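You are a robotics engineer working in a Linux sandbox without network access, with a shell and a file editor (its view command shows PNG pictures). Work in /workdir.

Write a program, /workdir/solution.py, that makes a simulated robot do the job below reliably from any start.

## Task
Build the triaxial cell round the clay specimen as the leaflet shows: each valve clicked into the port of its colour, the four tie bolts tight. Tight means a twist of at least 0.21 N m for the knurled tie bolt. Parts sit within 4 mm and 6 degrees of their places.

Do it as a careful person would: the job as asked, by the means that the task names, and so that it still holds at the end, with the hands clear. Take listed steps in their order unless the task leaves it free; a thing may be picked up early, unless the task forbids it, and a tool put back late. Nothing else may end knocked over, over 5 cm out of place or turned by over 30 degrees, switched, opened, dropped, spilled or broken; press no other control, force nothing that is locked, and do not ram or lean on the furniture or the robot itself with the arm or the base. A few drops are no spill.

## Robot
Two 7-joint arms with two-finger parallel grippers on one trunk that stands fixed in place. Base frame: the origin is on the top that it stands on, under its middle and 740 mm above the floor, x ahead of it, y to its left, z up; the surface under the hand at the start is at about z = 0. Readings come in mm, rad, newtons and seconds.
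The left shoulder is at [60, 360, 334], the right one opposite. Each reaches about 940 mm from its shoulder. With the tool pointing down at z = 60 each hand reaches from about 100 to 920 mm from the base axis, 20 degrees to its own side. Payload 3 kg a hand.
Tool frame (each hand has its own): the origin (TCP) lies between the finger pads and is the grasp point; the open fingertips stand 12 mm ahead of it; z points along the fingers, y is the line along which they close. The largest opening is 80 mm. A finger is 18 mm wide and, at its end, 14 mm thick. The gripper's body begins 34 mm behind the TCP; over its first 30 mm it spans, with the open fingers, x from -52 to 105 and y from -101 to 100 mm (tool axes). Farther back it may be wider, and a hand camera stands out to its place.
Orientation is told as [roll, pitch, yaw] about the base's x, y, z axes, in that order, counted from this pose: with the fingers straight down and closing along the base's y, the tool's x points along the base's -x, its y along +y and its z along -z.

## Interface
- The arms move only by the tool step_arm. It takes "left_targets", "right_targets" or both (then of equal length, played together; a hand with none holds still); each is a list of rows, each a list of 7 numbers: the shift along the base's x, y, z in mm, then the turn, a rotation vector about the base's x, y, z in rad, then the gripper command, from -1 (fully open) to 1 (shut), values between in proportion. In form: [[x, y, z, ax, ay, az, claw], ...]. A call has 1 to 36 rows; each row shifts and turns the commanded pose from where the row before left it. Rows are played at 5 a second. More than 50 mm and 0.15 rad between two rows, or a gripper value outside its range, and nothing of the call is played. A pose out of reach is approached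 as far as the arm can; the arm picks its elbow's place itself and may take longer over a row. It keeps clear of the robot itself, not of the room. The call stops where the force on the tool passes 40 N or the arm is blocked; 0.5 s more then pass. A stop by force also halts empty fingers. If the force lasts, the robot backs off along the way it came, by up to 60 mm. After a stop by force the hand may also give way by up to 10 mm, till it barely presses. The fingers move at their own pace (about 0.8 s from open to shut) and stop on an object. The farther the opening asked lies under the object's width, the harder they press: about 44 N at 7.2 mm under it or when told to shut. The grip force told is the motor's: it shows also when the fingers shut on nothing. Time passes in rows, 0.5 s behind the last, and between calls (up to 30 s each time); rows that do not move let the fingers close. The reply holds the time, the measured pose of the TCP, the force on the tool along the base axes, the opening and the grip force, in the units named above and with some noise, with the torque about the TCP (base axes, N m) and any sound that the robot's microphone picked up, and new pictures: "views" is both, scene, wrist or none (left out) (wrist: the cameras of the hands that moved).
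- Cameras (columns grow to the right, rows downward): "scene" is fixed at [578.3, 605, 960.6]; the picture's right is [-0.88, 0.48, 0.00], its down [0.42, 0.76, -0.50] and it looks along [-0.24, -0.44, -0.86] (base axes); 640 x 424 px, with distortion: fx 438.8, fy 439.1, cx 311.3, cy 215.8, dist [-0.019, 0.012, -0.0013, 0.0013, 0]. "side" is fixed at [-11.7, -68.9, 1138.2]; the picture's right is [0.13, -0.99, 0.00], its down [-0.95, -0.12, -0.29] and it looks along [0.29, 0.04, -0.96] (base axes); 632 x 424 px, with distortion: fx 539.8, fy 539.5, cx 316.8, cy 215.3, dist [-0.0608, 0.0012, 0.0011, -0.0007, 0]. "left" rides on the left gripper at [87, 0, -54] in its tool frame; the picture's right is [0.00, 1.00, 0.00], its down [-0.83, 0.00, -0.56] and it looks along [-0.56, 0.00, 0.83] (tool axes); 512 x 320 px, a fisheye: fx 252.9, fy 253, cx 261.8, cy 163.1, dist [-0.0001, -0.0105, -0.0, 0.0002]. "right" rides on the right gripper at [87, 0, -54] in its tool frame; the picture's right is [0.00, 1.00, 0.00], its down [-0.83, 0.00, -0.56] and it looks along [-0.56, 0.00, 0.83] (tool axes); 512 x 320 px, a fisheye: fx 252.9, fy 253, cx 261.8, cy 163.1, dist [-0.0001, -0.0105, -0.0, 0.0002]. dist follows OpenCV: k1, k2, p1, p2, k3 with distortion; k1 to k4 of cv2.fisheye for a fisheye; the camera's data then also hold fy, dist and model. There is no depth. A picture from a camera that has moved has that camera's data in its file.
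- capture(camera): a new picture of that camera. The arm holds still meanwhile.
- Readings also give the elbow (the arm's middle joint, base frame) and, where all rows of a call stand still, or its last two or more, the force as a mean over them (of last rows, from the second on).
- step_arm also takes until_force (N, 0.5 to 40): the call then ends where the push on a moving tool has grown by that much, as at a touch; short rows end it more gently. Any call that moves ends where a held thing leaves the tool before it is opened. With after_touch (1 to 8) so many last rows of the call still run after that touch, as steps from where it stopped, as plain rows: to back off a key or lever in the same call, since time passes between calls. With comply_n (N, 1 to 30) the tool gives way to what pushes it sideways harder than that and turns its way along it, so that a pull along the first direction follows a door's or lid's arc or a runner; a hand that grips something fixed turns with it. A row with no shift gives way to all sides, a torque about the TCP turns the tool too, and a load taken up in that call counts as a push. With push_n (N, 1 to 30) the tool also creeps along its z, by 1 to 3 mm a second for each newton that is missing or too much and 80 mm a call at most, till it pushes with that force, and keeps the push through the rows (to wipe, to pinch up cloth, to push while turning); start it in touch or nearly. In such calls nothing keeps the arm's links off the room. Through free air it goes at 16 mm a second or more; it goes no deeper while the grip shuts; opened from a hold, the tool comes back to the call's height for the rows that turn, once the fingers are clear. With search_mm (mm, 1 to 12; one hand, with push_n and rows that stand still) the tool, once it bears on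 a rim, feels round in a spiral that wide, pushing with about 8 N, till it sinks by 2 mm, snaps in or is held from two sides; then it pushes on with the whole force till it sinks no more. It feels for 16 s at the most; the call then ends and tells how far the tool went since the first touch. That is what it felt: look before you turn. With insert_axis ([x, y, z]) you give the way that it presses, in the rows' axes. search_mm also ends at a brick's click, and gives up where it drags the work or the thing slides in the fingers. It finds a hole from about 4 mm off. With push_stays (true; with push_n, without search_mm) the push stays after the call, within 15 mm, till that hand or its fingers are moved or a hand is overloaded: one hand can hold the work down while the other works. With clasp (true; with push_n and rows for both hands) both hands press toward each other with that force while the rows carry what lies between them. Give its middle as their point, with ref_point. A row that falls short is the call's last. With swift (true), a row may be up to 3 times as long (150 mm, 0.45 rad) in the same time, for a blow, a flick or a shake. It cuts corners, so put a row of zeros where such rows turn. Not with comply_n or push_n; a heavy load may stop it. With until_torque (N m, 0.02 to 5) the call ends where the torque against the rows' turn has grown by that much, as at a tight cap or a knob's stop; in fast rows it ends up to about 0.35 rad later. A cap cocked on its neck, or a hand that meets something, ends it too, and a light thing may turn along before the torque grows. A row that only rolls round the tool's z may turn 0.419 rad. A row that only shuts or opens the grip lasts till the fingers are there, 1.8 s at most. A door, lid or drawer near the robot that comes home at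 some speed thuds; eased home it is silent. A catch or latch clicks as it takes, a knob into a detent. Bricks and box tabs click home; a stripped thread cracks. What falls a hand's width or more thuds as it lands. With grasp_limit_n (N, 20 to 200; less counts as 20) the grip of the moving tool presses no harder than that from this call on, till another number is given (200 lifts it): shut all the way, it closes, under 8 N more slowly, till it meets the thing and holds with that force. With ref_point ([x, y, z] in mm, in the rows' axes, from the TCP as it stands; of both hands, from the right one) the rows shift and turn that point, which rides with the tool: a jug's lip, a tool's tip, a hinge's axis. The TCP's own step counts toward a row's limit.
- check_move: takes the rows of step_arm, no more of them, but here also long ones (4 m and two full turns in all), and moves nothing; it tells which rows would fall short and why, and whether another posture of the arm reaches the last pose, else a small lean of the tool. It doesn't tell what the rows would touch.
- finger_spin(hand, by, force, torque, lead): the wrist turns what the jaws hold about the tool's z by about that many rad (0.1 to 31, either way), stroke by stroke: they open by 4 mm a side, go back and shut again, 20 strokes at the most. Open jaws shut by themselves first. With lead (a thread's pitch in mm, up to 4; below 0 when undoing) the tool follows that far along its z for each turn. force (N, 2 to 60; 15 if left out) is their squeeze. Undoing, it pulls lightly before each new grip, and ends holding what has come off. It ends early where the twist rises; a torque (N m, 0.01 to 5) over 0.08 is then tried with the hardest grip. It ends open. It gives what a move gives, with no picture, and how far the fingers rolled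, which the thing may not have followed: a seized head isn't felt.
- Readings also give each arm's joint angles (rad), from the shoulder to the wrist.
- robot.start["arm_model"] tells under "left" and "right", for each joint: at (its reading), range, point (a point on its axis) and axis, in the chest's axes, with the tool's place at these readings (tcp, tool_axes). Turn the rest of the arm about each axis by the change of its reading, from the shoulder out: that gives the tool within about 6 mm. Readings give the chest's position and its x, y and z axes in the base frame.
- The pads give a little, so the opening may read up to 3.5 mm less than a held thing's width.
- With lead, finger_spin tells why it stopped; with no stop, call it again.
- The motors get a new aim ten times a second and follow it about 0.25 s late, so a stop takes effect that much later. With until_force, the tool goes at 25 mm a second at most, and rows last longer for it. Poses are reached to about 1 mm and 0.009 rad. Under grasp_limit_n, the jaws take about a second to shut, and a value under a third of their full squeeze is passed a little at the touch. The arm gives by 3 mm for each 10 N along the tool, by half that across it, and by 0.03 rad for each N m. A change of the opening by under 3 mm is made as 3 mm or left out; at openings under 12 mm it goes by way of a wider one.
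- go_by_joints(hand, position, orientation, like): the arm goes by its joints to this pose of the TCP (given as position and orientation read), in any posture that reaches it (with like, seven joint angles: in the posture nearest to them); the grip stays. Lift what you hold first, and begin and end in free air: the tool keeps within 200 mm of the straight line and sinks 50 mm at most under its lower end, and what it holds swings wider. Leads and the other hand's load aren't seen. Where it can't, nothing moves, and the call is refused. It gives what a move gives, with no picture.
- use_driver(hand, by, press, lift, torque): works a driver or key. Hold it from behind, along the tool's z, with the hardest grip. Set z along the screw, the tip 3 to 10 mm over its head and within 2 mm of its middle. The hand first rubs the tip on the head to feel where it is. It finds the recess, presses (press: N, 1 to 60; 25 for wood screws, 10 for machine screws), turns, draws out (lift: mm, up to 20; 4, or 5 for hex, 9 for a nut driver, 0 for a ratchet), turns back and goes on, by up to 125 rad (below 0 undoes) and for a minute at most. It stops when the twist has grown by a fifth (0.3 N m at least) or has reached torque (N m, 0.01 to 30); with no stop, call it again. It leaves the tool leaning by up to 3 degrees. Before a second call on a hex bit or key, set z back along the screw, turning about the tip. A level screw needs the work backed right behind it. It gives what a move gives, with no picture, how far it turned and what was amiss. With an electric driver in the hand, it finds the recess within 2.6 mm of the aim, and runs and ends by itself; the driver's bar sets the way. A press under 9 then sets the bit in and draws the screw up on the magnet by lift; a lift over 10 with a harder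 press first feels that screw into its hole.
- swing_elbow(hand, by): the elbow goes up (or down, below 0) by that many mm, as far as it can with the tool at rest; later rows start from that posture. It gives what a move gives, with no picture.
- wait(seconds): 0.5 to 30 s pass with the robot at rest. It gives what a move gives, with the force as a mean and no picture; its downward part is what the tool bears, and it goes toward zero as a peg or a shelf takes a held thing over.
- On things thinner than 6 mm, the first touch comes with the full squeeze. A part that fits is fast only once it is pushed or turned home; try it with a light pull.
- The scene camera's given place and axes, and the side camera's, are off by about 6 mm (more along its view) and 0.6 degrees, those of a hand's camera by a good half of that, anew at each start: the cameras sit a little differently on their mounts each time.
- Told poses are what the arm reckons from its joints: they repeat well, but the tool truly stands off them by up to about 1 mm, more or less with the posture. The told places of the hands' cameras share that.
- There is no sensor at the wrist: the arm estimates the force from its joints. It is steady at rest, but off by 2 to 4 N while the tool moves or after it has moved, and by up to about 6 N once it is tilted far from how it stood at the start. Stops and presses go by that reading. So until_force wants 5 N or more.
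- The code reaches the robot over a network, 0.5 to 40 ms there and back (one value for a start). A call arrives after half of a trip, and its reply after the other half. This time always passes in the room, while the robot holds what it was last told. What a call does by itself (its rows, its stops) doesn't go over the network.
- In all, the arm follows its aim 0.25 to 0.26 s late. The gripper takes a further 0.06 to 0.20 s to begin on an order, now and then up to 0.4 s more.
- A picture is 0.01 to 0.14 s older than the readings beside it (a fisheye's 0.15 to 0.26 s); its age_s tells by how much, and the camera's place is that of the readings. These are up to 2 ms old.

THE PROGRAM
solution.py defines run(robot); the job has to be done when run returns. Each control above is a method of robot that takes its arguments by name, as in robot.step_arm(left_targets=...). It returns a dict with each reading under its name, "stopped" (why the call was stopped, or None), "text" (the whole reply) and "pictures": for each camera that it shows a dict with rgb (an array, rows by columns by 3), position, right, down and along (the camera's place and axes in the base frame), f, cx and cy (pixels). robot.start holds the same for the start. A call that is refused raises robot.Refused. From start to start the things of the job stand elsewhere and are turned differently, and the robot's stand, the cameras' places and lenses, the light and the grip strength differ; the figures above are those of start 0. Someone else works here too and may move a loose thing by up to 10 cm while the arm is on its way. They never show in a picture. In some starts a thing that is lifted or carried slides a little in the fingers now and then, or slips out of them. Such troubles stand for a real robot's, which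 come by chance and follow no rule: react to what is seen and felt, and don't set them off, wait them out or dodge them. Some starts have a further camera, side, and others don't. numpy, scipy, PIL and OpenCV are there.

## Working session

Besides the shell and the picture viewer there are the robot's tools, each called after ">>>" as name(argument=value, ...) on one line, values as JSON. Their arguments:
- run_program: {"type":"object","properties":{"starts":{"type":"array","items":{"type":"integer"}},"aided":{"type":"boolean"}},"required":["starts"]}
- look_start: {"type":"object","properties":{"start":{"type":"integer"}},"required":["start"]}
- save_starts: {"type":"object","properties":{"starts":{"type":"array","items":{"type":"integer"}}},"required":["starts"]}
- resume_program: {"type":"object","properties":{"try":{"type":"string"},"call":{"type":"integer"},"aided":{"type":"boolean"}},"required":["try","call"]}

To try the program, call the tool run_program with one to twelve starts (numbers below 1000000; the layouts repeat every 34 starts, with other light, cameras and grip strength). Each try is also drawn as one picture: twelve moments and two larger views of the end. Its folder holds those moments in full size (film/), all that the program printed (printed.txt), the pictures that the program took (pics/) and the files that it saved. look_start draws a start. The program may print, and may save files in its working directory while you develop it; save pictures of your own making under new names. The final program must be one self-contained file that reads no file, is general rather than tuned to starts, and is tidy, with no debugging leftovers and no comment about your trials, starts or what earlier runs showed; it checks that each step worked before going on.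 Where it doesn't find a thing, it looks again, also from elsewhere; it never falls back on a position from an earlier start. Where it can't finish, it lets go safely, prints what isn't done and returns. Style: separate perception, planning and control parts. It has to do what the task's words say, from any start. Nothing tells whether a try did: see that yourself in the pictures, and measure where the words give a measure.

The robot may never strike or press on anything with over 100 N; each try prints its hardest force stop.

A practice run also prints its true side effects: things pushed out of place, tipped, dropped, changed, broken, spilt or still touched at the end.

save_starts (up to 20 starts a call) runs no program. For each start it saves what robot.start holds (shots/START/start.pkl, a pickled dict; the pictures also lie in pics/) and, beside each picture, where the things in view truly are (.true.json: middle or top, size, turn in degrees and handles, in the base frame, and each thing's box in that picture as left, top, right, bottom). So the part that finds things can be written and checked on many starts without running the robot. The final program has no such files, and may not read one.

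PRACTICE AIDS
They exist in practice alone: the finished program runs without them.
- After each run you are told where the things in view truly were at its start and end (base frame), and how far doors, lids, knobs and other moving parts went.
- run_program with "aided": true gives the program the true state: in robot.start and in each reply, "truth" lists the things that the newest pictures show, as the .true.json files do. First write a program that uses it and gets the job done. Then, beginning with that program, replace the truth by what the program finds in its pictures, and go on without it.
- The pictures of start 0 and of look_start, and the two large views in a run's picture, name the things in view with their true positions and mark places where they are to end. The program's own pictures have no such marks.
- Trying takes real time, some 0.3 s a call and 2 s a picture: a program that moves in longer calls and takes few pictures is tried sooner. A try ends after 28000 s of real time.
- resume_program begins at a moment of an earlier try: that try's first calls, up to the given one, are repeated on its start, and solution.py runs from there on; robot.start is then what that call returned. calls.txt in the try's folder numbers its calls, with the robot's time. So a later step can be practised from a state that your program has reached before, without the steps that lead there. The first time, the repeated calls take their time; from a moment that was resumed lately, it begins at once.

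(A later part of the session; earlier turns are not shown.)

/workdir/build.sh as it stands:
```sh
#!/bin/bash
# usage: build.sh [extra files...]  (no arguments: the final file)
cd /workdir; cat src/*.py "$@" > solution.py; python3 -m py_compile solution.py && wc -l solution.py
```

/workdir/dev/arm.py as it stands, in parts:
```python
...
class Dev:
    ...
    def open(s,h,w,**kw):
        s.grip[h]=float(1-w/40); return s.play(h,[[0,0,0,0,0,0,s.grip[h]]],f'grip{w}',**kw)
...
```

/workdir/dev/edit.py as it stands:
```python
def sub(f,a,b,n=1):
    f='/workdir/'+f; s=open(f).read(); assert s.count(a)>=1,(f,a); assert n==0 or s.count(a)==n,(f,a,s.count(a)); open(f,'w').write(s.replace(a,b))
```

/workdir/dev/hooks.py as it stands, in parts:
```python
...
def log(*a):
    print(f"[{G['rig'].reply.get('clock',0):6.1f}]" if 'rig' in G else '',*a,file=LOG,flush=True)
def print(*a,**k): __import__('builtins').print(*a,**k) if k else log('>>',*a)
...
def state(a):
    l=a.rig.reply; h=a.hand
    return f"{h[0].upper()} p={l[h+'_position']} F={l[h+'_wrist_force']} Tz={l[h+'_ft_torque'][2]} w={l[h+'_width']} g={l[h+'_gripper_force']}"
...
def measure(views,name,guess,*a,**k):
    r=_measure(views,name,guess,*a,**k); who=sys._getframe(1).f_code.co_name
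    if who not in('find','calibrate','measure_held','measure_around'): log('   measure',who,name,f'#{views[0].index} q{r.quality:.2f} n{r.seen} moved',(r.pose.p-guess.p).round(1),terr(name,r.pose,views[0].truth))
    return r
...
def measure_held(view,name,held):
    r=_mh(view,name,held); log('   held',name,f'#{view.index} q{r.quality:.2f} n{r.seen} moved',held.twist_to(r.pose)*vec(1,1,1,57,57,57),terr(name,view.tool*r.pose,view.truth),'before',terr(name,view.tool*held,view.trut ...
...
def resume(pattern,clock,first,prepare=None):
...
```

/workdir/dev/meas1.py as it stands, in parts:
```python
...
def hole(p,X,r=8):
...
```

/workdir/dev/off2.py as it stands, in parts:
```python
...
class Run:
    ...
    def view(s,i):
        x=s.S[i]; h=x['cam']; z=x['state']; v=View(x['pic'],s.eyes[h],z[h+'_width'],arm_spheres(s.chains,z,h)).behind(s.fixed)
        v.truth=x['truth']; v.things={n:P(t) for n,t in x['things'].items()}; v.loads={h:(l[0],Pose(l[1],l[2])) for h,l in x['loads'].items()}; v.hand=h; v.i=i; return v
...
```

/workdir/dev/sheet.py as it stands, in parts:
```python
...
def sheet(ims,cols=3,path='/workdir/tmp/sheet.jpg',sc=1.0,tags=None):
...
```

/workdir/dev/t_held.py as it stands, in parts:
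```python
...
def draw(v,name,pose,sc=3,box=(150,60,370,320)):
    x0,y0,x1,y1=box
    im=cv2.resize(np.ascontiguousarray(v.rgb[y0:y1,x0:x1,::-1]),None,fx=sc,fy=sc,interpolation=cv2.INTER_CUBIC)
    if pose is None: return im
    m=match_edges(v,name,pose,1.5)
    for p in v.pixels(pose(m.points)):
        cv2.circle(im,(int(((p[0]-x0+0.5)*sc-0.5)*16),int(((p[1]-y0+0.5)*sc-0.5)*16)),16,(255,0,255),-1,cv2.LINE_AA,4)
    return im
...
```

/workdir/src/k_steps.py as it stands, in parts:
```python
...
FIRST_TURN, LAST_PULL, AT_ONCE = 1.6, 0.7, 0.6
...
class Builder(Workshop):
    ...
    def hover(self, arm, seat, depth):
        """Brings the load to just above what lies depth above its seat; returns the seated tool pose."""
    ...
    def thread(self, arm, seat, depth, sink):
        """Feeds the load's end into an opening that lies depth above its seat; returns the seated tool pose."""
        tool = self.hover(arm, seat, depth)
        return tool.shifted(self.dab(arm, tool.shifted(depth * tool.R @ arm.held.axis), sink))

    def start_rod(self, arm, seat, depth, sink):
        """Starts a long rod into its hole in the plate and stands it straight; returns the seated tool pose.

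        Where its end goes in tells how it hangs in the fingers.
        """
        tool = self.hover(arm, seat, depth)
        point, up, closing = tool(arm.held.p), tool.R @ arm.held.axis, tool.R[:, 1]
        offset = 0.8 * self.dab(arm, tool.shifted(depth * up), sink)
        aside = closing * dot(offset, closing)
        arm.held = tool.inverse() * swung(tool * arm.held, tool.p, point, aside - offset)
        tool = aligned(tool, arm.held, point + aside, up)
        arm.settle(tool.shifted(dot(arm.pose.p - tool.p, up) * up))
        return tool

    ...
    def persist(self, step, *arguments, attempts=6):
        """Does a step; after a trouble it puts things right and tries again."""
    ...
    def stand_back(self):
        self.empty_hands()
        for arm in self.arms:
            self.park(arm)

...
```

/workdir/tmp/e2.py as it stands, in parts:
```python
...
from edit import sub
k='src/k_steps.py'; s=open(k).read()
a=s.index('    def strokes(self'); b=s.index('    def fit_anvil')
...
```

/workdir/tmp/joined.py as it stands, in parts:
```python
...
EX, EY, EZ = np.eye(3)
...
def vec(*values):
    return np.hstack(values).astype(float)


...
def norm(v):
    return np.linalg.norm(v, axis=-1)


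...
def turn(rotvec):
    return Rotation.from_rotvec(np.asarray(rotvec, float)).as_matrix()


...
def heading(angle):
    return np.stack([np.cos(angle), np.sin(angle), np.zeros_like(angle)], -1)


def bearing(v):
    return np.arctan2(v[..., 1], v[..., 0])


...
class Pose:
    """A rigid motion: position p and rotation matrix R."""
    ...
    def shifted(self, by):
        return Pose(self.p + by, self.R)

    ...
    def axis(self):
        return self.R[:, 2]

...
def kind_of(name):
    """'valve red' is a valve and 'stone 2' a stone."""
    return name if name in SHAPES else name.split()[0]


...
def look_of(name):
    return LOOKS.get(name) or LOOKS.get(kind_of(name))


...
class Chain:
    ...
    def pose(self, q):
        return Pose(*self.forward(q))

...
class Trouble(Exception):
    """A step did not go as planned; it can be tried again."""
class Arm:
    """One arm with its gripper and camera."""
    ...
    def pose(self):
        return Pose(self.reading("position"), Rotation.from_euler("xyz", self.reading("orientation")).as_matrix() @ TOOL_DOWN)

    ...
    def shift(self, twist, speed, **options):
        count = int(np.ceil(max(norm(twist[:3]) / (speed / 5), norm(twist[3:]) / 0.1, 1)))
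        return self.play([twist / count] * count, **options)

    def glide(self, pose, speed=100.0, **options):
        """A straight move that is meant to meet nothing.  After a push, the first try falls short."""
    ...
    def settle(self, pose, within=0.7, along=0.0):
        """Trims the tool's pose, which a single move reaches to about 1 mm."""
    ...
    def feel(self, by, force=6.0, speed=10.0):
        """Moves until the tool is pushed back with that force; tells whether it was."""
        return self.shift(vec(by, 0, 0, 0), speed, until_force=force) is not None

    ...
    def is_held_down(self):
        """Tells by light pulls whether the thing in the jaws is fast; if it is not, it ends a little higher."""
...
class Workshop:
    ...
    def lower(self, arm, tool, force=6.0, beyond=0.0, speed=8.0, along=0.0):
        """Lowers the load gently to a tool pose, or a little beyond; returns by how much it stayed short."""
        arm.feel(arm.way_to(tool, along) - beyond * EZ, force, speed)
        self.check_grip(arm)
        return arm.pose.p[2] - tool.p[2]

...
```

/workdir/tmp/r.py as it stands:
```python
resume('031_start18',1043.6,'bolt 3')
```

```bash
cd /workdir && grep -v "best_for_either\|grasp_limit" runs/032_start18/log.txt | cut -c1-210 | head -70
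```

```text
[1036.4] == insert_bolt bolt 3
[1050.5]    around bolt 3 #0 q0.26 n71 moved [-0.8  9.   0. ] err [ 3.9 -4.5  0.7] tilt 86.6/87
[1050.5]    find bolt 3 None None
[1050.5] >> Trouble: the bolt 3 is not where it was.
[1050.5] == recover
[1053.0] == seek bolt 3
[1076.1]    around bolt 3 #1 q0.61 n319 moved [ 0.9 -0.7  0. ] err [0.1 3.6 0.7] tilt 86.6/87
[1076.1]    find bolt 3 [387.96 -40.45   3.99] err [0.1 3.6 0.7] tilt 86.6/87
[1076.1] == insert_bolt bolt 3
[1090.4]    around bolt 3 #4 q0.55 n120 moved [2.8 1.  0. ] err [2.  5.5 0.7] tilt 86.6/87
[1095.8]     step_arm {'until_force': 9} L p=[336.7, -91.2, 13.1] F=[-0.2, 0.1, -0.5] Tz=-0.19 w=22.0 g=0.1 
[1098.2] == hand_over
[1099.2]    held bolt 3 #5 q0.89 n42 moved [ 0.1  -0.28 -0.72  0.01  0.54 -0.02] err [ 2.6  4.  -0. ] tilt 87.3/87 before err [2.8 3.8 0.2] tilt 86.8/87
[1104.9]    held bolt 3 #6 q0.87 n42 moved [ 0.18  0.13 -1.79 -0.    1.36  0.03] err [ 2.5  3.5 -1.9] tilt 61.2/60 before err [ 2.5  3.6 -1.4] tilt 59.9/60
[1111.9]    measure hand_over bolt 3 #7 q0.52 n104 moved [ 1.6 -1.1  0.1] err [ 3.3  3.8 -2.1] tilt 61.3/60
[1115.2]     step_arm {'until_force': 9} R p=[330.0, -2.3, 297.0] F=[0.0, -0.6, 1.8] Tz=0.03 w=42.0 g=0.1 
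[1131.6]    held bolt 3 #8 q0.80 n117 moved [-0.02  1.41  2.87 -0.33  0.   -0.  ] err [ 0.4 -0.1 -7.5] tilt 0.3/1 before err [ 0.2  0.7 -4.6] tilt 0.1/1
[1131.6]    around plate #8 q0.86 n144 moved [ 1.2 -0.6  0. ] err [-0.1  0.7  0. ] tilt 0.0/0 yaw 0.2
[1131.6]    measure refit base #8 q0.00 n0 moved [0. 0. 0.] err [ 0.6 -1.   0. ] tilt 0.0/0 yaw -0.1
[1136.5]    held bolt 3 #9 q0.81 n116 moved [-0.01  0.29  4.8  -0.1  -0.    0.  ] err [  0.6   0.3 -12.8] tilt 0.4/1 before err [ 0.5  0.4 -8. ] tilt 0.3/1
[1136.5]    around plate #9 q0.89 n149 moved [0. 0. 0.] err [-0.1  0.7  0. ] tilt 0.0/0 yaw -0.1
[1136.5]    measure refit base #9 q0.00 n0 moved [0. 0. 0.] err [ 0.6 -0.9  0. ] tilt 0.0/0 yaw -0.4
[1139.8]     step_arm {'until_force': 6.0} R p=[346.6, 132.3, 361.4] F=[-0.7, 0.3, -1.8] Tz=-0.05 w=27.2 g=43.0 
[1139.8]    lower short 0.4 end off [ 0.1 -0.   0.4] end [346.3 130.4 169.9]
[1139.8]    dab in at [ 0.1  -0.09 -0.  ]
[1142.3]     step_arm {'until_force': 10} R p=[346.6, 132.1, 313.2] F=[-2.1, 1.9, -0.6] Tz=0.19 w=27.2 g=42.7 
[1142.3]    lower short -0.1 end off [ 0.2  0.2 -0.1] end [346.2 130.2 121.7]
[1144.8]     step_arm {'until_force': 10} R p=[346.8, 131.3, 266.0] F=[-2.2, 1.2, -1.9] Tz=0.08 w=27.2 g=43.0 
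[1144.8]    lower short -0.0 end off [-0.8 -0.2 -0. ] end [345.  129.5  74.5]
[1147.3]     step_arm {'until_force': 10} R p=[346.5, 130.8, 218.9] F=[-0.5, 1.4, -1.1] Tz=0.03 w=27.2 g=42.6 
[1147.3]    lower short 0.1 end off [-0.6 -0.2  0.1] end [345.1 129.1  27.4]
[1151.7]     step_arm {'until_force': 6.0} R p=[347.6, 131.7, 210.1] F=[-0.4, 0.8, -1.5] Tz=0.12 w=27.2 g=43.1 
[1151.7]    lower short 0.5 end off [0.2 0.7 0.5] end [345.8 129.9  18.6]
[1151.7]    dab in at [ 0.22  0.67 -0.  ]
[1155.6]     step_arm {'until_force': 6.0} R p=[346.9, 131.3, 219.3] F=[-1.9, 0.7, -1.2] Tz=-0.06 w=27.2 g=43.0 
[1155.6]    is_held_down False
[1159.4] >> Trouble: the bolt 3 has not caught its thread.
[1159.4] == recover
[1164.3] == insert_bolt bolt 3
[1166.6]    held bolt 3 #10 q0.71 n116 moved [ 0.01 -0.18  0.02 -0.   -0.    0.  ] err [  1.3   0.2 -12.9] tilt 0.2/0 before err [  1.4  -0.  -12.9] tilt 0.2/0
[1166.6]    around plate #10 q0.84 n141 moved [-0.1  0.1  0. ] err [-0.2 -0.2  0. ] tilt 0.0/0 yaw 0.3
[1166.6]    measure refit base #10 q0.00 n0 moved [0. 0. 0.] err [ 0.4 -1.   0. ] tilt 0.0/0 yaw -0.0
[1170.8]    held bolt 3 #11 q0.82 n116 moved [-0.   -0.14  0.01  0.03 -0.    0.  ] err [  1.3   0.3 -12.9] tilt 0.2/0 before err [  1.4   0.2 -12.9] tilt 0.2/0
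[1170.8]    around plate #11 q0.87 n145 moved [0.4 0.3 0. ] err [0.2 0.1 0. ] tilt 0.0/0 yaw -0.2
[1170.8]    measure refit base #11 q0.00 n0 moved [0. 0. 0.] err [ 0.8 -0.5  0. ] tilt 0.0/0 yaw -0.5
[1174.8]     step_arm {'until_force': 6.0} R p=[347.0, 131.7, 360.7] F=[-0.8, 0.5, -2.1] Tz=0.03 w=27.2 g=43.0 
[1174.8]    lower short -0.3 end off [-0.5  0.1 -0.3] end [345.9 131.  169.2]
[1174.8]    dab in at [-0.45  0.01  0.  ]
[1177.3]     step_arm {'until_force': 10} R p=[346.9, 131.9, 313.6] F=[-0.3, 0.2, -0.5] Tz=-0.05 w=27.2 g=42.7 
[1177.3]    lower short 0.3 end off [-0.   0.7  0.3] end [346.1 131.3 122.1]
[1179.8]     step_arm {'until_force': 10} R p=[346.8, 132.0, 265.7] F=[-0.2, 1.7, -1.4] Tz=0.11 w=27.2 g=43.1 
[1179.8]    lower short -0.4 end off [ 0.4  1.2 -0.4] end [346.4 131.5  74.2]
[1182.3]     step_arm {'until_force': 10} R p=[346.7, 130.8, 218.9] F=[-0.8, 0.4, -1.0] Tz=0.01 w=27.2 g=42.8 
[1182.3]    lower short 0.1 end off [0.5 0.4 0.1] end [346.3 130.3  27.4]
[1184.6]     step_arm {'until_force': 6.0} R p=[346.8, 130.8, 210.3] F=[-1.0, 1.3, -1.0] Tz=-0.02 w=27.2 g=42.6 
[1184.6]    lower short 0.7 end off [ 0.5 -1.3  0.7] end [346.3 128.4  18.8]
[1184.6]    dab in at [ 0.54 -1.35 -0.  ]
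[1188.3]     step_arm {'until_force': 6.0} R p=[346.6, 131.0, 219.7] F=[-1.1, 1.5, -0.7] Tz=-0.09 w=27.2 g=42.9 
[1188.3]    is_held_down False
[1192.2] >> Trouble: the bolt 3 has not caught its thread.
[1192.2] == recover
[1197.2] == insert_bolt bolt 3
[1199.5]    held bolt 3 #12 q0.70 n115 moved [-0.02 -0.13 -0.02  0.01 -0.    0.  ] err [  1.2   0.1 -12.4] tilt 0.1/1 before err [  1.3  -0.  -12.5] tilt 0.1/1
[1199.5]    around plate #12 q0.83 n143 moved [-0.8 -0.3  0. ] err [-0.6 -0.2  0. ] tilt 0.0/0 yaw 0.9
[1199.5]    measure refit base #12 q0.00 n0 moved [0. 0. 0.] err [ 0.  -0.8  0. ] tilt 0.0/0 yaw -0.5
[1204.5]    held bolt 3 #13 q0.81 n115 moved [ 0.01 -0.1   0.03  0.03 -0.    0.  ] err [  1.4   0.2 -12.6] tilt 0.4/0 before err [  1.5   0.1 -12.5] tilt 0.4/0
[1204.5]    around plate #13 q0.88 n148 moved [0.5 0.2 0. ] err [-0.1 -0.   0. ] tilt 0.0/0 yaw 0.2
[1204.5]    measure refit base #13 q0.00 n0 moved [0. 0. 0.] err [ 0.5 -0.4  0. ] tilt 0.0/0 yaw -1.1
[1209.1]     step_arm {'until_force': 6.0} R p=[346.0, 132.3, 360.7] F=[-1.0, 0.8, -0.4] Tz=0.12 w=27.0 g=43.2 
[1209.1]    lower short -0.3 end off [ 0.  -0.2 -0.3] end [345.6 131.  169.2]
```

View /workdir/runs/032_start18/film.png

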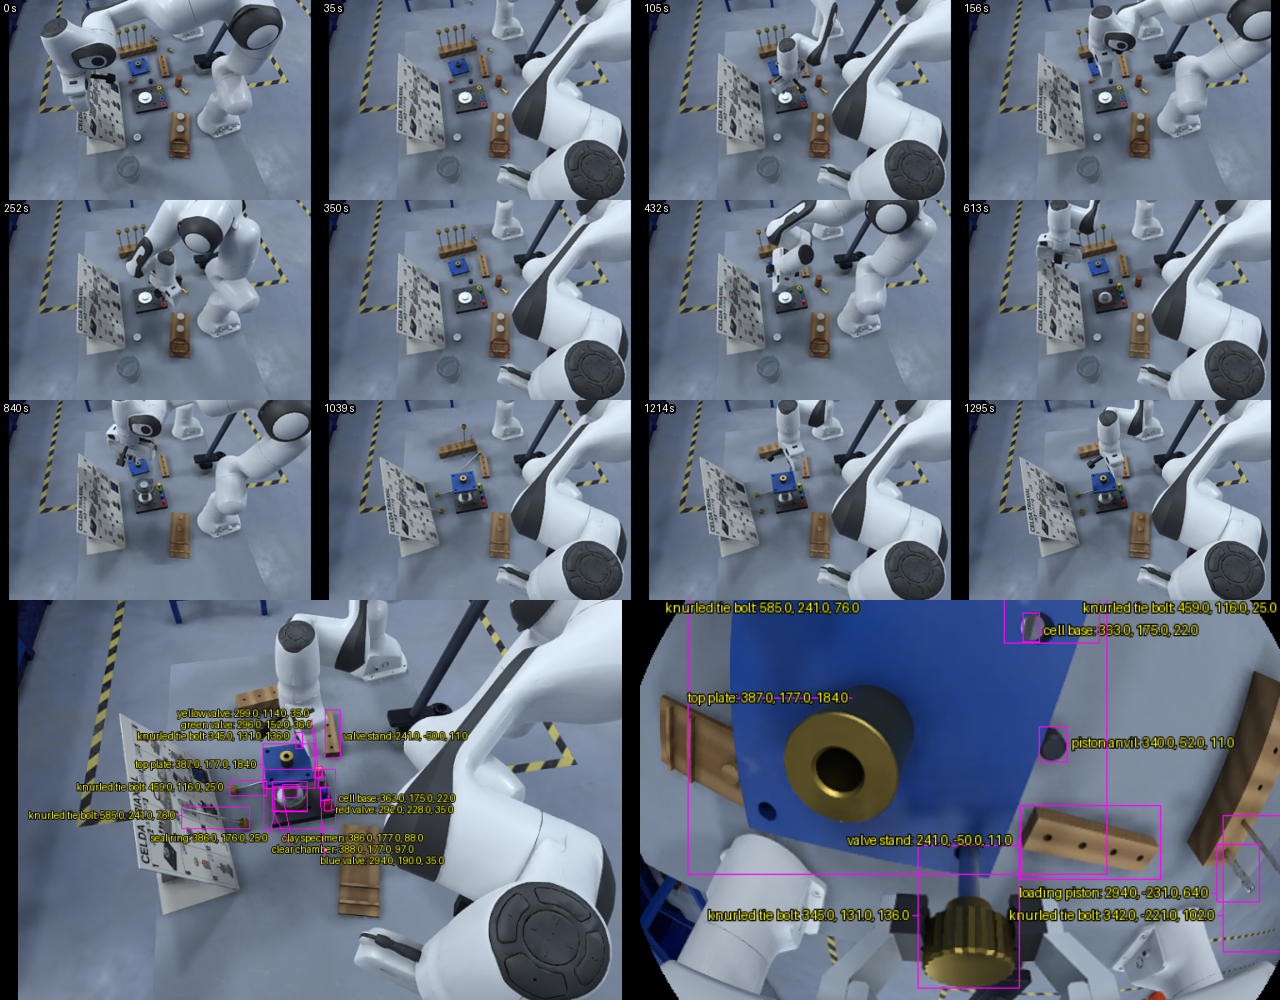

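```bash
cd /workdir && sed -n '/^def measure_held/,/^def /p' src/d3_find.py; sed -n '/^def measure(/,/^def measure_/p' src/d3_find.py; grep -n -A6 '"bolt"\|"piston"' src/d2_looks.py; cat dev/t_held.py | head -30
```

```text
def measure_held(view, name, held):
    """A part's pose in the hand that took the picture, where it may have slid or swung."""
    tool = view.tool
    if kind_of(name) in ("bolt", "piston") and held.axis[2] < -0.9:
        # A rod that hangs slides only downward.  Its swing does not show and is left to be felt.
        turns, aside = vec(0.003, 0, 0.003), 0.15
        best = measure([view], name, tool * held, vec(aside, 0.3, 0.15, turns), tool)
        slips = [(0, z, 0) for z in range(0, 13, 3)]
    else:
        turns, aside = vec(0.003, 0.1, 0.1 if name == "plate" else 0.003), 3
        best = measure([view], name, tool * held, vec(1, 0.3, 0.15, turns), tool)
        doubtful = best.quality < look_of(name).least + 0.1 or norm(best.pose.p - tool(held.p)) > 2.5
        slips = itertools.product((0, -4, 4), (0, 4, 8, 12, -4), (0, -0.15, 0.15)) if doubtful else ()
    for x, z, swing in slips:
        fit = measure([view], name, tool * Pose([x, 0, z], turn(EY * swing)) * held, vec(aside, 0.3, 4, turns), tool, 6)
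        if fit.quality > best.quality + 0.03 and fit.seen > 0.95 * best.seen:
            best = fit
    return best._replace(pose=tool.inverse() * best.pose)


def calibrate(views, base):
def measure(views, name, guess, spread=ON_TABLE, frame=None, reach=4.0):
    """Fits a part's edges to the pictures.

    spread tells how far it may have shifted along and turned about the axes of frame.
    The quality is the share of its visible edges that the pictures bear out.
    """
    frame = frame or Pose(guess.p)
    held = frame.inverse() * guess

    def posed(x):
        return frame * Pose(x[:3], turn(x[3:])) * held

    x = np.zeros(6)
    for window in [w for w in (9.0, 6.0, 4.0, 3.0, 2.0, 1.5) if w <= reach]:
        found = [match_edges(v, name, posed(x), window) for v in views]
        strength = np.concatenate([m.strength for m in found])
        if len(strength) < 8:
            return Measure(guess, 0.0, len(strength))
        x = solve(lambda x: np.concatenate([misfit(m, posed(x)) for m in found]), strength, x, spread, window / 2)
    off = np.concatenate([misfit(m, posed(x)) for m in found])
    return Measure(posed(x), np.mean(strength * ramp(np.abs(off), 1.4, 0.7)), len(off))


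def measure_around(views, name, guess):
149:        "bolt": Look([upright(bolt, 6), on_its_side("bolt", painted("yellow", 13, 174, 191), 0.06)],
150-                     [(13.55, 191), (13.55, 177), (7.9, 168)], [(13.55, 177, 191), (3.9, 0, 167)]),
151:        "piston": Look([upright([edge_clue([(5.5, 114.5)], spacing=2)], 6), on_its_side("piston")],
152-                       [(4.5, 115), (6, 113.5)], [(6, 3, 113)]),
153-        "anvil": Look([upright(anvil + [edge_clue([(12.5, 20)], spacing=4)]), on_its_head("anvil", anvil),
154-                       on_its_side("anvil", painted("dark", 13, 0, 22))],
155-                      [(13, 0), (13, 19.5), (10.5, 22)], [(13, 0, 19.5)]),
156-    }
157-
from off2 import *
import sheet as sh
def draw(v,name,pose,sc=3,box=(150,60,370,320)):
    x0,y0,x1,y1=box
    im=cv2.resize(np.ascontiguousarray(v.rgb[y0:y1,x0:x1,::-1]),None,fx=sc,fy=sc,interpolation=cv2.INTER_CUBIC)
    if pose is None: return im
    m=match_edges(v,name,pose,1.5)
    for p in v.pixels(pose(m.points)):
        cv2.circle(im,(int(((p[0]-x0+0.5)*sc-0.5)*16),int(((p[1]-y0+0.5)*sc-0.5)*16)),16,(255,0,255),-1,cv2.LINE_AA,4)
    return im
if __name__=='__main__':
    ims=[]
    for pat,i in(('031_start17',97),('031_start14',99)):
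        r=Run(pat); v=r.view(i); name,held=v.loads[v.hand]
        f=measure_held(v,name,held)
        first=measure([v],name,v.tool*held,vec(1,0.3,0.15,0.003,0,0.003),v.tool)
        print(f.quality,held.twist_to(f.pose),first.quality,held.twist_to(v.tool.inverse()*first.pose),held.p)
        box=(190,130,340,300)
        ims+=[draw(v,name,None,4,box),draw(v,name,first.pose,4,box),draw(v,name,v.tool*f.pose,4,box)]
    sh.sheet(ims,3,sc=0.8)
```

```bash
cd /workdir/dev && cat > t_h2.py <<'EOF'
from t_held import *
r=Run('032_start18'); ims=[]
for i in (8,9):
    v=r.view(i); name,held=v.loads[v.hand]; print(held.p)
    box=(190,150,340,320)
    for z in range(-186,-168,2):
        f=measure([v],name,v.tool*Pose(vec(held.p[:2],-z),held.R),vec(0.15,0.3,0.15,0.003,0,0.003),v.tool); print(z,round(f.quality,2),f.seen,end=' | ')
    f=measure_held(v,name,held); print(f.pose.p,f.quality)
    ims+=[draw(v,name,None,4,box),draw(v,name,v.tool*Pose(vec(held.p[:2],178.8),held.R),4,box),draw(v,name,v.tool*f.pose,4,box)]
sh.sheet(ims[3:],3,sc=0.7)
EOF
python3 t_h2.py
```

```text
[ -0.78   0.   183.83]
-186 0.74 117 | -184 0.76 118 | -182 0.79 117 | -180 0.75 117 | -178 0.92 117 | -176 0.79 118 | -174 0.79 114 | -172 0.79 112 | -170 0.83 111 | [ -0.8    1.35 187.09] 0.796183292513281
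[ -0.8    1.41 186.7 ]
-186 0.78 117 | -184 0.76 117 | -182 0.79 117 | -180 0.74 117 | -178 0.92 117 | -176 0.76 118 | -174 0.78 114 | -172 0.78 114 | -170 0.83 111 | [ -0.81   1.68 191.9 ] 0.8202486241218425
```

View /workdir/tmp/sheet.jpg

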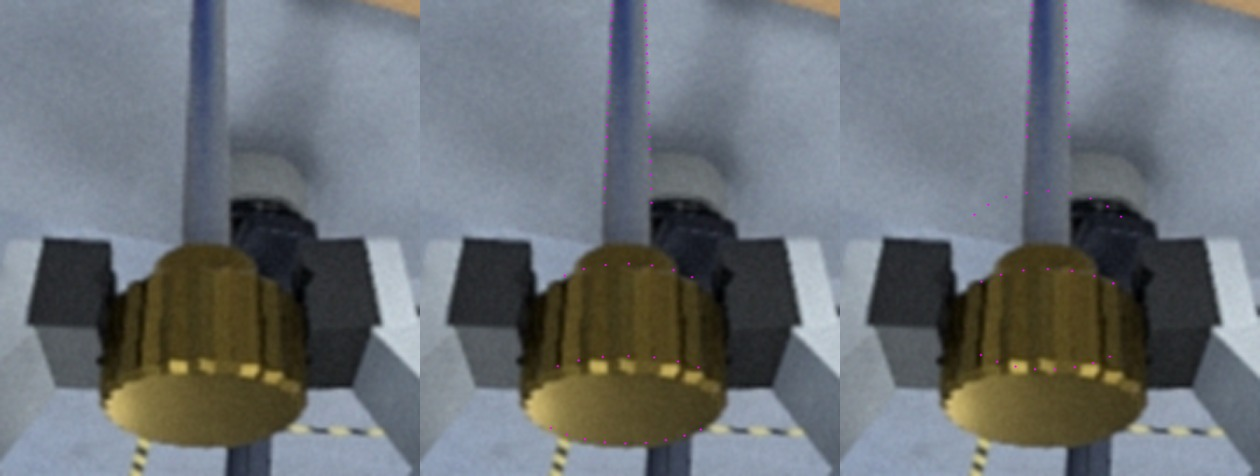

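```bash
cd /workdir && cat > tmp/e.py <<'EOF'
import sys; sys.path.insert(0,'/workdir/dev')
from edit import sub
s=open('/workdir/src/d3_find.py').read()
a=s.index('    if kind_of(name) in ("bolt", "piston") and held.axis[2] < -0.9:'); b=s.index('        if fit.quality > best.quality + 0.03 and fit.seen')
s=s[:a]+'''    # How a long rod hangs does not show well, and is left to be felt.
    hangs = kind_of(name) in ("bolt", "piston") and held.axis[2] < -0.9
    turns = vec(0.003, 0 if hangs else 0.1, 0.1 if name == "plate" else 0.003)
    best = measure([view], name, tool * held, vec(0.15 if hangs else 1, 0.3, 0.15, turns), tool)
    doubtful = best.quality < look_of(name).least + 0.1 or norm(best.pose.p - tool(held.p)) > 2.5
    for x, z, swing in itertools.product((0, -4, 4), (0, 4, 8, 12, -4), (0, -0.15, 0.15)) if doubtful and not hangs else ():
        fit = measure([view], name, tool * Pose([x, 0, z], turn(EY * swing)) * held, vec(3, 0.3, 4, turns), tool, 6)
'''+s[b:]
open('/workdir/src/d3_find.py','w').write(s)
sub('src/k_steps.py','''    def start_rod(self, arm, seat, depth, sink):
''','''    def gauge(self, arm, tool):
        """Learns by a touch on the plate how far a rod hangs out of the fingers; returns by how much more than thought.

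        At the tool pose the rod's end is thought to be at the mouth of its hole.
        """
        beside = tool.shifted(11 * heading(bearing(self.things["plate"].p - tool(arm.held.p))))
        arm.glide(beside.shifted(14 * EZ), 30)
        more = self.lower(arm, beside, 7, beyond=14) + 0.5
        if more < -12:
            raise Trouble(f"the {arm.load} does not meet the plate")
        arm.held = arm.held.shifted(-more * arm.held.axis)
        arm.glide(arm.pose.shifted(4 * EZ), 20)
        return more

    def start_rod(self, arm, seat, depth, sink):
''')
sub('src/k_steps.py','''        tool = self.hover(arm, seat, depth)
        point, up, closing = tool(arm.held.p), tool.R @ arm.held.axis, tool.R[:, 1]
''','''        tool = self.hover(arm, seat, depth + 6)
        point, up, closing = tool(arm.held.p), tool.R @ arm.held.axis, tool.R[:, 1]
        tool = tool.shifted(self.gauge(arm, tool.shifted(depth * up)) * up)
''')
EOF
python3 tmp/e.py; sed -n '/^def measure_held/,/^def /p' src/d3_find.py; echo "traced(Builder,'gauge',lambda s,r,arm,t:f'{r:.1f} held {arm.held.p}')" >> tmp/x.py;  ./build.sh dev/hooks.py tmp/x.py tmp/r.py
```

```text
def measure_held(view, name, held):
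    """A part's pose in the hand that took the picture, where it may have slid or swung."""
    tool = view.tool
    # How a long rod hangs does not show well, and is left to be felt.
    hangs = kind_of(name) in ("bolt", "piston") and held.axis[2] < -0.9
    turns = vec(0.003, 0 if hangs else 0.1, 0.1 if name == "plate" else 0.003)
    best = measure([view], name, tool * held, vec(0.15 if hangs else 1, 0.3, 0.15, turns), tool)
    doubtful = best.quality < look_of(name).least + 0.1 or norm(best.pose.p - tool(held.p)) > 2.5
    for x, z, swing in itertools.product((0, -4, 4), (0, 4, 8, 12, -4), (0, -0.15, 0.15)) if doubtful and not hangs else ():
        fit = measure([view], name, tool * Pose([x, 0, z], turn(EY * swing)) * held, vec(3, 0.3, 4, turns), tool, 6)
        if fit.quality > best.quality + 0.03 and fit.seen > 0.95 * best.seen:
            best = fit
    return best._replace(pose=tool.inverse() * best.pose)


def calibrate(views, base):
2684 solution.py
```

```bash
cd /workdir && cat > tmp/r.py <<'EOF'
def _go(j):
    for n in('bolt 1','bolt 2'): j.fitted.remove(n); j.things.pop(n)
    for n in('bolt 3','bolt 4'): j.persist(j.insert_bolt,n,attempts=3)
    j.persist(j.fit_piston,'piston'); j.persist(j.fit_anvil,'anvil'); j.stand_back()
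resume('031_start18',1043.6,_go)
EOF
./build.sh dev/hooks.py tmp/x.py tmp/r.py
```

```text
2688 solution.py
```

>>> resume_program(try="031_start18", call=744, aided=true)

```text
start 18: the program ran to its end; ended at 1178 s after 100 calls; force stops 0; side effects: wj bolt1 is still touched; picture: runs/033_start18/film.png
truly, at the start (base frame, mm): cell base middle [363.0, 175.0, 22.0], turned -87.0 degrees; porous stone middle [232.0, 383.0, 20.0], turned -103.0 degrees; porous stone middle [216.0, 315.0, 20.0], turned -103.0 degrees; clay specimen middle [183.0, 97.0, 38.0], turned -27.0 degrees; specimen top cap middle [454.0, 396.0, 11.0], turned -48.0 degrees; seal ring middle [254.0, 475.0, 20.0], turned -103.0 degrees; clear chamber middle [498.0, 563.0, 70.0], turned -150.0 degrees; top plate middle [402.0, -70.0, 23.0], turned -170.0 degrees; loading piston middle [294.0, -231.0, 64.0], turned -80.0 degrees; piston anvil middle [340.0, 52.0, 11.0], turned 67.0 degrees; red valve middle [449.0, 31.0, 9.0], turned -74.0 degrees; blue valve middle [255.0, -307.0, 9.0], turned 72.0 degrees; green valve middle [174.0, -184.0, 9.0], turned -154.0 degrees; yellow valve middle [156.0, 149.0, 9.0], turned -135.0 degrees; knurled tie bolt middle [343.0, -222.0, 102.0], turned -80.0 degrees; knurled tie bolt middle [393.0, -213.0, 102.0], turned -80.0 degrees
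truly, at the end (base frame, mm): cell base middle [363.0, 175.0, 22.0], turned -87.0 degrees; clay specimen middle [386.0, 177.0, 88.0], turned -42.0 degrees; seal ring middle [387.0, 176.0, 25.0], turned -149.0 degrees; clear chamber middle [388.0, 176.0, 97.0], turned -167.0 degrees; top plate middle [388.0, 175.0, 184.0], turned -179.0 degrees; loading piston middle [294.0, -231.0, 64.0], turned -80.0 degrees; piston anvil middle [340.0, 52.0, 11.0], turned 67.0 degrees; red valve middle [292.0, 228.0, 35.0], turned 44.0 degrees; blue valve middle [294.0, 190.0, 35.0], turned 48.0 degrees; green valve middle [296.0, 152.0, 36.0], turned -104.0 degrees; yellow valve middle [299.0, 114.0, 35.0], turned -135.0 degrees; knurled tie bolt middle [342.0, -221.0, 102.0], turned -73.0 degrees; knurled tie bolt middle [345.0, 130.0, 124.0], turned 150.0 degrees; knurled tie bolt middle [459.0, 116.0, 25.0], turned 97.0 degrees; knurled tie bolt middle [585.0, 241.0, 76.0], turned -74.0 degrees; valve stand middle [241.0, -50.0, 11.0], turned -92.0 degrees
```

```bash
cd /workdir && grep -E "==|>>|gauge|dab|is_held|press|inspect|Error|stopped|heard|held " runs/033_start18/log.txt | cut -c1-170 | head -60
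```

```text
[1036.4] == insert_bolt bolt 3
[1050.4] >> Trouble: the bolt 3 is not where it was.
[1050.4] == recover
[1052.8] == seek bolt 3
[1072.5] >> Trouble: the right arm does not take the planned posture.
[1072.5] == recover
[1074.5] == seek bolt 3
[1087.4] == insert_bolt bolt 3
[1112.8] == hand_over
[1113.8]    held bolt 3 #6 q0.90 n42 moved [ 0.18 -0.23 -1.51  0.01  1.15  0.02] err [3.4 4.5 0.1] tilt 87.7/87 before err [3.5 4.3 0.5] tilt 86.6/87
[1119.2]    held bolt 3 #7 q0.87 n42 moved [ 0.12 -0.04 -1.23  0.    0.93 -0.12] err [ 2.2  4.4 -3.2] tilt 61.2/60 before err [ 2.1  4.5 -2.9] tilt 60.2/60
[1147.2]    held bolt 3 #9 q0.79 n116 moved [-0.02  0.68  0.   -0.14  0.   -0.  ] err [ 2.1  1.  -6.9] tilt 0.2/2 before err [ 2.   1.4 -6.9] tilt 0.1/2
[1150.0]    held bolt 3 #10 q0.73 n117 moved [-0.01  0.31  0.   -0.11 -0.   -0.  ] err [ 2.1  0.  -7.3] tilt 0.7/2 before err [ 2.1  0.2 -7.3] tilt 0.6/2
[1155.8]    gauge -6.0 held [ -0.53   0.96 178.41]
[1159.1]    dab in at [-0.53 -0.13  0.  ]
[1170.3]    dab in at [-0.81 -0.02  0.  ]
[1174.0]    is_held_down False
[1177.8] >> Trouble: the bolt 3 has not caught its thread.
```

```bash
cd /workdir && grep -v "best_for_either\|grasp_limit" runs/033_start18/log.txt | awk -F'[][]' '$2>1150 || ($2>1052 && $2<1075)' | cut -c1-230 | head -40; grep -n -A12 "1170\.[0-9] s" runs/033_start18/calls.txt | head -14; grep -h "heard" runs/031_start9/log.txt | tail -12 | cut -c1-200
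```

```text
[1052.8] == seek bolt 3
[1072.5] >> Trouble: the right arm does not take the planned posture.
[1072.5] == recover
[1074.5] == seek bolt 3
[1155.1]     step_arm {'until_force': 7} R p=[354.2, 140.9, 356.9] F=[-0.5, 0.9, 0.8] Tz=0.04 w=27.0 g=42.7 @ 18 (right hand): touch
[1155.1]    lower short -6.5 end off [ 0.3  0.8 -6.5] end [354.  139.4 172.5]
[1155.8]    gauge -6.0 held [ -0.53   0.96 178.41]
[1159.1]     step_arm {'until_force': 6.0} R p=[346.3, 131.8, 347.6] F=[-1.5, 1.3, -0.4] Tz=0.05 w=27.0 g=43.0 
[1159.1]    lower short -0.3 end off [-0.5 -0.1 -0.3] end [345.8 130.3 169.2]
[1159.1]    dab in at [-0.53 -0.13  0.  ]
[1161.6]     step_arm {'until_force': 10} R p=[346.4, 131.7, 300.7] F=[-1.9, 1.2, -0.7] Tz=0.04 w=27.0 g=42.9 
[1161.6]    lower short 0.5 end off [0.5 0.4 0.5] end [346.6 130.4 122.3]
[1164.1]     step_arm {'until_force': 10} R p=[347.3, 131.3, 252.2] F=[0.4, 0.9, -1.4] Tz=0.07 w=27.0 g=43.3 
[1164.1]    lower short -0.7 end off [ 1.9  0.5 -0.7] end [347.9 130.1  73.8]
[1166.6]     step_arm {'until_force': 10} R p=[346.3, 130.4, 207.2] F=[-0.3, 2.6, -0.3] Tz=-0.17 w=27.0 g=43.3 
[1166.6]    lower short 1.5 end off [1.  0.3 1.5] end [346.8 129.5  28.8]
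[1170.3]     step_arm {'until_force': 6.0} R p=[346.2, 130.9, 197.8] F=[0.2, 4.0, -0.2] Tz=0.1 w=27.0 g=43.1 
[1170.3]    lower short 1.3 end off [-0.8  0.   1.3] end [344.9 129.2  19.4]
[1170.3]    dab in at [-0.81 -0.02  0.  ]
[1174.0]     step_arm {'until_force': 6.0} R p=[345.5, 130.9, 207.1] F=[-1.4, 0.7, -1.8] Tz=0.01 w=27.2 g=42.9 
[1174.0]    is_held_down False
[1177.8] >> Trouble: the bolt 3 has not caught its thread.
[1177.8] Traceback (most recent call last):
[1177.8] real 149 cpu 7
836:836 1170.3 s step_arm
837-837 1171.0 s step_arm
838-838 1172.3 s step_arm
839-839 1174.0 s step_arm
840-840 1177.8 s step_arm
841-841 1177.8 s capture
842-842 1177.8 s capture
843-843 1177.8 s capture
844-844 1177.8 s capture
[ 259.9]     step_arm {} R p=[205.6, 78.1, 57.6] F=[-0.6, -1.7, 14.6] Tz=-0.03 w=18.3 g=37.1 heard: snap
[ 297.7]     wait {'seconds': 0.5} L p=[330.1, 24.4, 291.8] F=[-1.2, -0.5, 1.3] Tz=0.23 w=0.0 g=28.8 heard: thud, thud
[ 463.7]     step_arm {} L p=[199.9, 116.3, 55.4] F=[-0.9, 2.1, 20.9] Tz=0.02 w=18.6 g=36.6 heard: snap
[ 633.0]     step_arm {} L p=[192.4, 190.5, 57.1] F=[-1.5, 1.2, 15.5] Tz=0.03 w=18.3 g=37.5 heard: snap
[ 748.8]     step_arm {} L p=[196.2, 152.9, 57.4] F=[-1.2, 1.4, 19.7] Tz=0.1 w=18.6 g=37.2 heard: snap
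```

```bash
cd /workdir && sed -n '/def insert_bolt/,/def head_of/p;/def find_thread/,/def draw_tight/p' tmp/src_031/k_steps.py; grep -n -A14 "def is_held_down" tmp/src_031/h_ctrl.py; grep -v "best_for_either" runs/031_start9/log.txt | grep -A32 "== run_down bolt 1" | cut -c1-190 | head -24
```

```text
    def find_thread(self, arm, tool):
        """Feels for the base's hole with a bolt that runs through the plate, near its seated tool pose."""
        lead_in = DECK - THREAD_START
        self.dab(arm, tool.shifted(lead_in * tool.R @ arm.held.axis), lead_in - 0.3, PLATE_TOP - 5 - DECK)

    def insert_bolt(self, name):
    def insert_bolt(self, name):
        if name in self.fitted:
        if name in self.fitted:
            return
            return
        arm = self.take(name)
        arm = self.take(name)
        depth = PLATE_TOP - THREAD_START
        depth = PLATE_TOP - THREAD_START
        tool = self.start_rod(arm, self.bolt_seat(name), depth, 8.0)
        tool = self.start_rod(arm, self.bolt_seat(name), depth, 8.0)
        for height in np.linspace(depth - 10, 8, 4)[1:]:
        for height in np.linspace(depth - 10, 8, 4)[1:]:
            if self.lower(arm, tool.shifted(height * tool.R @ arm.held.axis), 10, speed=25, along=depth - height) > 3:
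            if self.lower(arm, tool.shifted(height * tool.R @ arm.held.axis), 10, speed=25, along=depth - height) > 3:
                raise Trouble(f"the {name} sticks in the plate")
                raise Trouble(f"the {name} sticks in the plate")
        self.find_thread(arm, tool)
        self.find_thread(arm, tool)
        self.release(arm, THREAD_START)
        self.release(arm, THREAD_START)


    def head_of(self, name, view=None):
    def head_of(self, name, view=None):
        """Where a bolt in the cell is to be gripped."""
        foot, up = self.bolt_seat(name)(view)
        return vec((foot + up * (PLATE_TOP - THREAD_START))[:2], self.things[name].p[2] + GRIPS["bolt"].height)

    def sink(self, name, by):
        """Notes that a bolt has gone down by that much."""
        bolt = self.things[name]
        self.things[name] = bolt.shifted(-min(by, bolt.p[2] - THREAD_END) * EZ)

    def sound(self, arm, name, tool):
        """Feels with the shut fingertips for a bolt's head, which may be lower than thought."""
        on_head = tool.shifted((TURNED["bolt"][1][2] - GRIPS["bolt"].height + FINGERTIP) * EZ)
        arm.set_opening(0, 20)
        self.approach(arm, on_head, short=THREAD_START - self.things[name].p[2] + 6)
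        if not arm.feel(-18 * EZ):
            raise Trouble(f"the head of the {name} is not there")
        lower_by = on_head.p[2] - arm.pose.p[2]
        arm.glide(arm.pose.shifted(8 * EZ))
        arm.set_opening(GRIPS["bolt"].release)
        if abs(lower_by) > 1.5:
            self.sink(name, lower_by)

    def strokes(self, name, angles, sounding=False):
        """Grips a bolt's head again and again; yields the arm and the angle that it may turn by each time."""
        grip, head = GRIPS["bolt"], self.head_of(name)
        plan = self.best_for_either(winding_options(head, angles), name)
        if plan is None:
            raise Trouble(f"no hand has room to turn the {name}")
        arm = self.enter(plan)
        aimed = plan.option.way[-2].shifted(self.head_of(name, self.rig.look(arm)) - head)

        def tool():
            return Pose(vec(aimed.p[:2], self.things[name].p[2] + grip.height), aimed.R)

        if sounding:
            self.sound(arm, name, tool())
        self.approach(arm, tool(), guarded=22)
        arm.way_out = WayOut(plan.option.way[-1].p, EZ)
        for _ in range(int(7 * np.pi / plan.option.note.angle) + 9):
            self.grasp(arm, name, Pose(tool().p - grip.height * EZ), grip)
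            arm.load = None
            yield arm, plan.option.note.angle
            arm.set_opening(grip.release)
            arm.roll(-arm.rolled_since(aimed))
            arm.settle(tool())
        raise Trouble(f"the {name} turns and turns without getting tight")

    def take_hand_off(self, arm):
        arm.set_opening(arm.grip.release)
        self.leave(arm)

    def run_down(self, name):
        """Starts a bolt in its thread, which a light pull proves, and screws it nearly home."""
        for count, (arm, stroke) in enumerate(self.strokes(name, (4.4, 3.2, 2.0), sounding=True)):
            to_go = (self.things[name].p[2] - NEARLY_HOME) / LEAD
            stroke = np.clip(to_go, 0.3, stroke)
            arm.shift(vec(0, 0, -0.7 if name in self.caught else -1.5, 0, 0, 0), 10)
            if arm.roll(stroke):
                raise Trouble(f"the {name} does not turn")
            height = arm.pose.p[2]
            if name in self.caught or arm.is_held_down():
                self.caught.add(name)
                self.sink(name, stroke * LEAD)
                if to_go - stroke < 0.3:
                    return self.take_hand_off(arm)
            elif count < 3:
                self.sink(name, height - arm.pose.p[2])
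            else:
                arm.load = name
                self.find_thread(arm, arm.pose.shifted((THREAD_START - self.things[name].p[2]) * EZ))
                self.let_go(arm)
                self.sink(name, self.things[name].p[2] - THREAD_START)
                raise Trouble(f"the {name} has not caught its thread")

    def draw_tight(self, name):
114:    def is_held_down(self):
115-        """Tells by a light pull whether the thing in the jaws is fast; puts it down again if it is not."""
116-        height = self.pose.p[2]
117-        fast = self.feel(5 * EZ, 6) and self.pose.p[2] - height < 2.5
118-        if not fast:
119-            self.feel(-7 * EZ)
120-        return fast
121-
122-    def roll(self, angle, step=0.4, **options):
123-        """Turns about the tool's own axis, clockwise as seen from the wrist."""
124-        count = int(np.ceil(abs(angle) / step))
125-        return self.play([vec(0, 0, 0, self.pose.axis * angle / count)] * count, **options)
126-
127-    def rolled_since(self, pose):
128-        """How far the upright tool has turned clockwise from that pose."""
[1283.2] == run_down bolt 1
[1291.7]    around plate #129 q0.87 n231 moved [-1.2 -1.   0. ] err [-0.  -0.2  0. ] tilt 0.0/0 yaw 0.5
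[1291.7]    measure refit base #129 q0.39 n112 moved [0.6 0.3 0. ] err [ 0.3 -1.9  0. ] tilt 0.0/0 yaw 3.4
[1293.9]     step_arm {'grasp_limit_n': 20} R p=[243.8, 186.4, 248.5] F=[0.6, 1.1, 0.5] Tz=-0.19 w=0.0 g=0.1 
[1297.9]     step_arm {'until_force': 6.0} R p=[240.2, 183.3, 215.1] F=[-1.1, 0.7, 1.7] Tz=-0.13 w=0.0 g=0.1 @ 9 (right hand): touch
[1299.8]     sound moves bolt 1 7.2
[1299.8]    sound bolt 1 z 12.1 felt 12.0
[1302.0]     step_arm {'until_force': 9} R p=[240.7, 182.6, 196.8] F=[-0.4, -0.7, 1.8] Tz=-0.09 w=38.1 g=0.0 
[1303.6]     step_arm {'grasp_limit_n': 200} R p=[240.9, 182.8, 195.4] F=[-1.0, -0.4, 2.2] Tz=-0.08 w=27.3 g=37.3 
[1306.4]     step_arm {'until_force': 6} R p=[241.2, 183.1, 201.0] F=[1.1, 0.6, 1.1] Tz=-0.13 w=27.0 g=36.9 @ 3 (right hand): the force on the tool passed its limit at 48 N (the readings are
[1307.5]     step_arm {'until_force': 6.0} R p=[241.2, 183.1, 201.0] F=[1.0, 0.2, 2.0] Tz=-0.12 w=27.0 g=37.1 @ 3 (right hand): touch
[1307.5]    is_held_down False
[1312.4]     step_arm {'grasp_limit_n': 200} R p=[241.4, 183.1, 201.9] F=[0.1, -0.4, 0.6] Tz=-0.12 w=27.9 g=37.0 
[1316.9]     step_arm {'until_force': 6} R p=[241.1, 183.0, 201.0] F=[0.1, 4.3, 0.9] Tz=-0.18 w=27.9 g=37.1 @ 3 (right hand): touch
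[1316.9]    is_held_down True
[1323.0]     step_arm {'grasp_limit_n': 200} R p=[240.7, 182.8, 201.0] F=[1.0, 0.6, -0.3] Tz=-0.09 w=27.3 g=36.8 
[1333.5]     step_arm {'grasp_limit_n': 200} R p=[241.6, 183.0, 199.7] F=[3.2, 0.2, 1.3] Tz=-0.13 w=27.9 g=37.1 
[1342.2]     step_arm {'grasp_limit_n': 200} R p=[240.5, 182.4, 199.1] F=[-1.3, 0.0, 0.7] Tz=-0.08 w=27.6 g=37.0 
[1351.1]     step_arm {'grasp_limit_n': 200} R p=[240.7, 182.6, 198.5] F=[0.7, 0.5, 0.6] Tz=-0.16 w=27.6 g=36.6 
[1359.5]     step_arm {'grasp_limit_n': 200} R p=[240.7, 182.8, 197.8] F=[1.5, -0.4, 0.1] Tz=-0.08 w=27.9 g=37.9 
[1365.1] == run_down bolt 2
[1377.4]    around plate #130 q0.82 n227 moved [-0.2  0.6  0. ] err [-0.2  0.4  0. ] tilt 0.0/0 yaw 0.2
[1377.4]    measure refit base #130 q0.84 n75 moved [-0.5  0.6  0. ] err [-1.1 -0.3  0. ] tilt 0.0/0 yaw 0.7
[1379.7]     step_arm {'grasp_limit_n': 20} L p=[339.3, 106.8, 247.9] F=[-2.1, 2.2, 2.1] Tz=0.09 w=0.0 g=28.9 
```

```bash
cd /workdir && cat > tmp/r.py <<'EOF'
def B(arm,tag):
    p=arm.pose.p
    t=min([t for t in arm.rig.reply.get('truth') or [] if t['name'].startswith('knur')],key=lambda t:norm(np.array(t['centre'])-p+[0,0,90]),default=None)
    log('EXP',tag,state(arm),'end',arm.pose(arm.held.p)[2].round(1),t and (t['centre'],t['yaw'],t['tilt']))
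_roll=Arm.roll
def _roll2(arm,angle,*a,**k):
    if angle!=FIRST_TURN: return _roll(arm,angle,*a,**k)
    B(arm,'pressed'); z=arm.pose.p[2]; start=arm.pose
    for ang in(0.8,1.2,1.6,2.0,2.6):
        _roll(arm,ang); B(arm,f'rolled {ang}')
        if arm.is_held_down(): B(arm,'held'); return
        B(arm,'pulled'); _roll(arm,-ang); arm.settle(start.shifted(3*EZ),0.5); arm.feel(-5*EZ); B(arm,'felt'); arm.shift(vec(0,0,-1,0,0,0),10); B(arm,'pressed')
Arm.roll=_roll2
def _go(j):
    for n in('bolt 1','bolt 2'): j.fitted.remove(n); j.things.pop(n)
    for n in('bolt 4',): j.persist(j.insert_bolt,n,attempts=1)
resume('031_start18',1043.6,_go)
EOF
./build.sh dev/hooks.py tmp/x.py tmp/r.py
```

```text
2700 solution.py
```

>>> resume_program(try="031_start18", call=744, aided=true)

```text
start 18: the program ran to its end; ended at 1147 s after 99 calls; force stops 0; side effects: wj bolt0 is still touched; picture: runs/034_start18/film.png
truly, at the start (base frame, mm): cell base middle [363.0, 175.0, 22.0], turned -87.0 degrees; porous stone middle [232.0, 383.0, 20.0], turned -103.0 degrees; porous stone middle [216.0, 315.0, 20.0], turned -103.0 degrees; clay specimen middle [183.0, 97.0, 38.0], turned -27.0 degrees; specimen top cap middle [454.0, 396.0, 11.0], turned -48.0 degrees; seal ring middle [254.0, 475.0, 20.0], turned -103.0 degrees; clear chamber middle [498.0, 563.0, 70.0], turned -150.0 degrees; top plate middle [402.0, -70.0, 23.0], turned -170.0 degrees; loading piston middle [294.0, -231.0, 64.0], turned -80.0 degrees; piston anvil middle [340.0, 52.0, 11.0], turned 67.0 degrees; red valve middle [449.0, 31.0, 9.0], turned -74.0 degrees; blue valve middle [255.0, -307.0, 9.0], turned 72.0 degrees; green valve middle [174.0, -184.0, 9.0], turned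 -154.0 degrees; yellow valve middle [156.0, 149.0, 9.0], turned -135.0 degrees; knurled tie bolt middle [343.0, -222.0, 102.0], turned -80.0 degrees; knurled tie bolt middle [393.0, -213.0, 102.0], turned -80.0 degrees
truly, at the end (base frame, mm): cell base middle [364.0, 176.0, 22.0], turned -87.0 degrees; clay specimen middle [387.0, 179.0, 88.0], turned -42.0 degrees; seal ring middle [387.0, 178.0, 25.0], turned -149.0 degrees; clear chamber middle [388.0, 178.0, 97.0], turned -166.0 degrees; top plate middle [388.0, 177.0, 184.0], turned -177.0 degrees; loading piston middle [294.0, -231.0, 64.0], turned -80.0 degrees; piston anvil middle [340.0, 52.0, 11.0], turned 67.0 degrees; red valve middle [293.0, 229.0, 35.0], turned 44.0 degrees; blue valve middle [295.0, 191.0, 35.0], turned 48.0 degrees; green valve middle [297.0, 153.0, 36.0], turned -104.0 degrees; yellow valve middle [299.0, 115.0, 35.0], turned -135.0 degrees; knurled tie bolt middle [429.0, 222.0, 126.0], turned -29.0 degrees; knurled tie bolt middle [320.0, -111.0, 9.0], turned -43.0 degrees; knurled tie bolt middle [458.0, 119.0, 25.0], turned 96.0 degrees; knurled tie bolt middle [585.0, 241.0, 76.0], turned -74.0 degrees; leaflet middle [678.0, 230.0, 133.0], turned -79.0 degrees
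```

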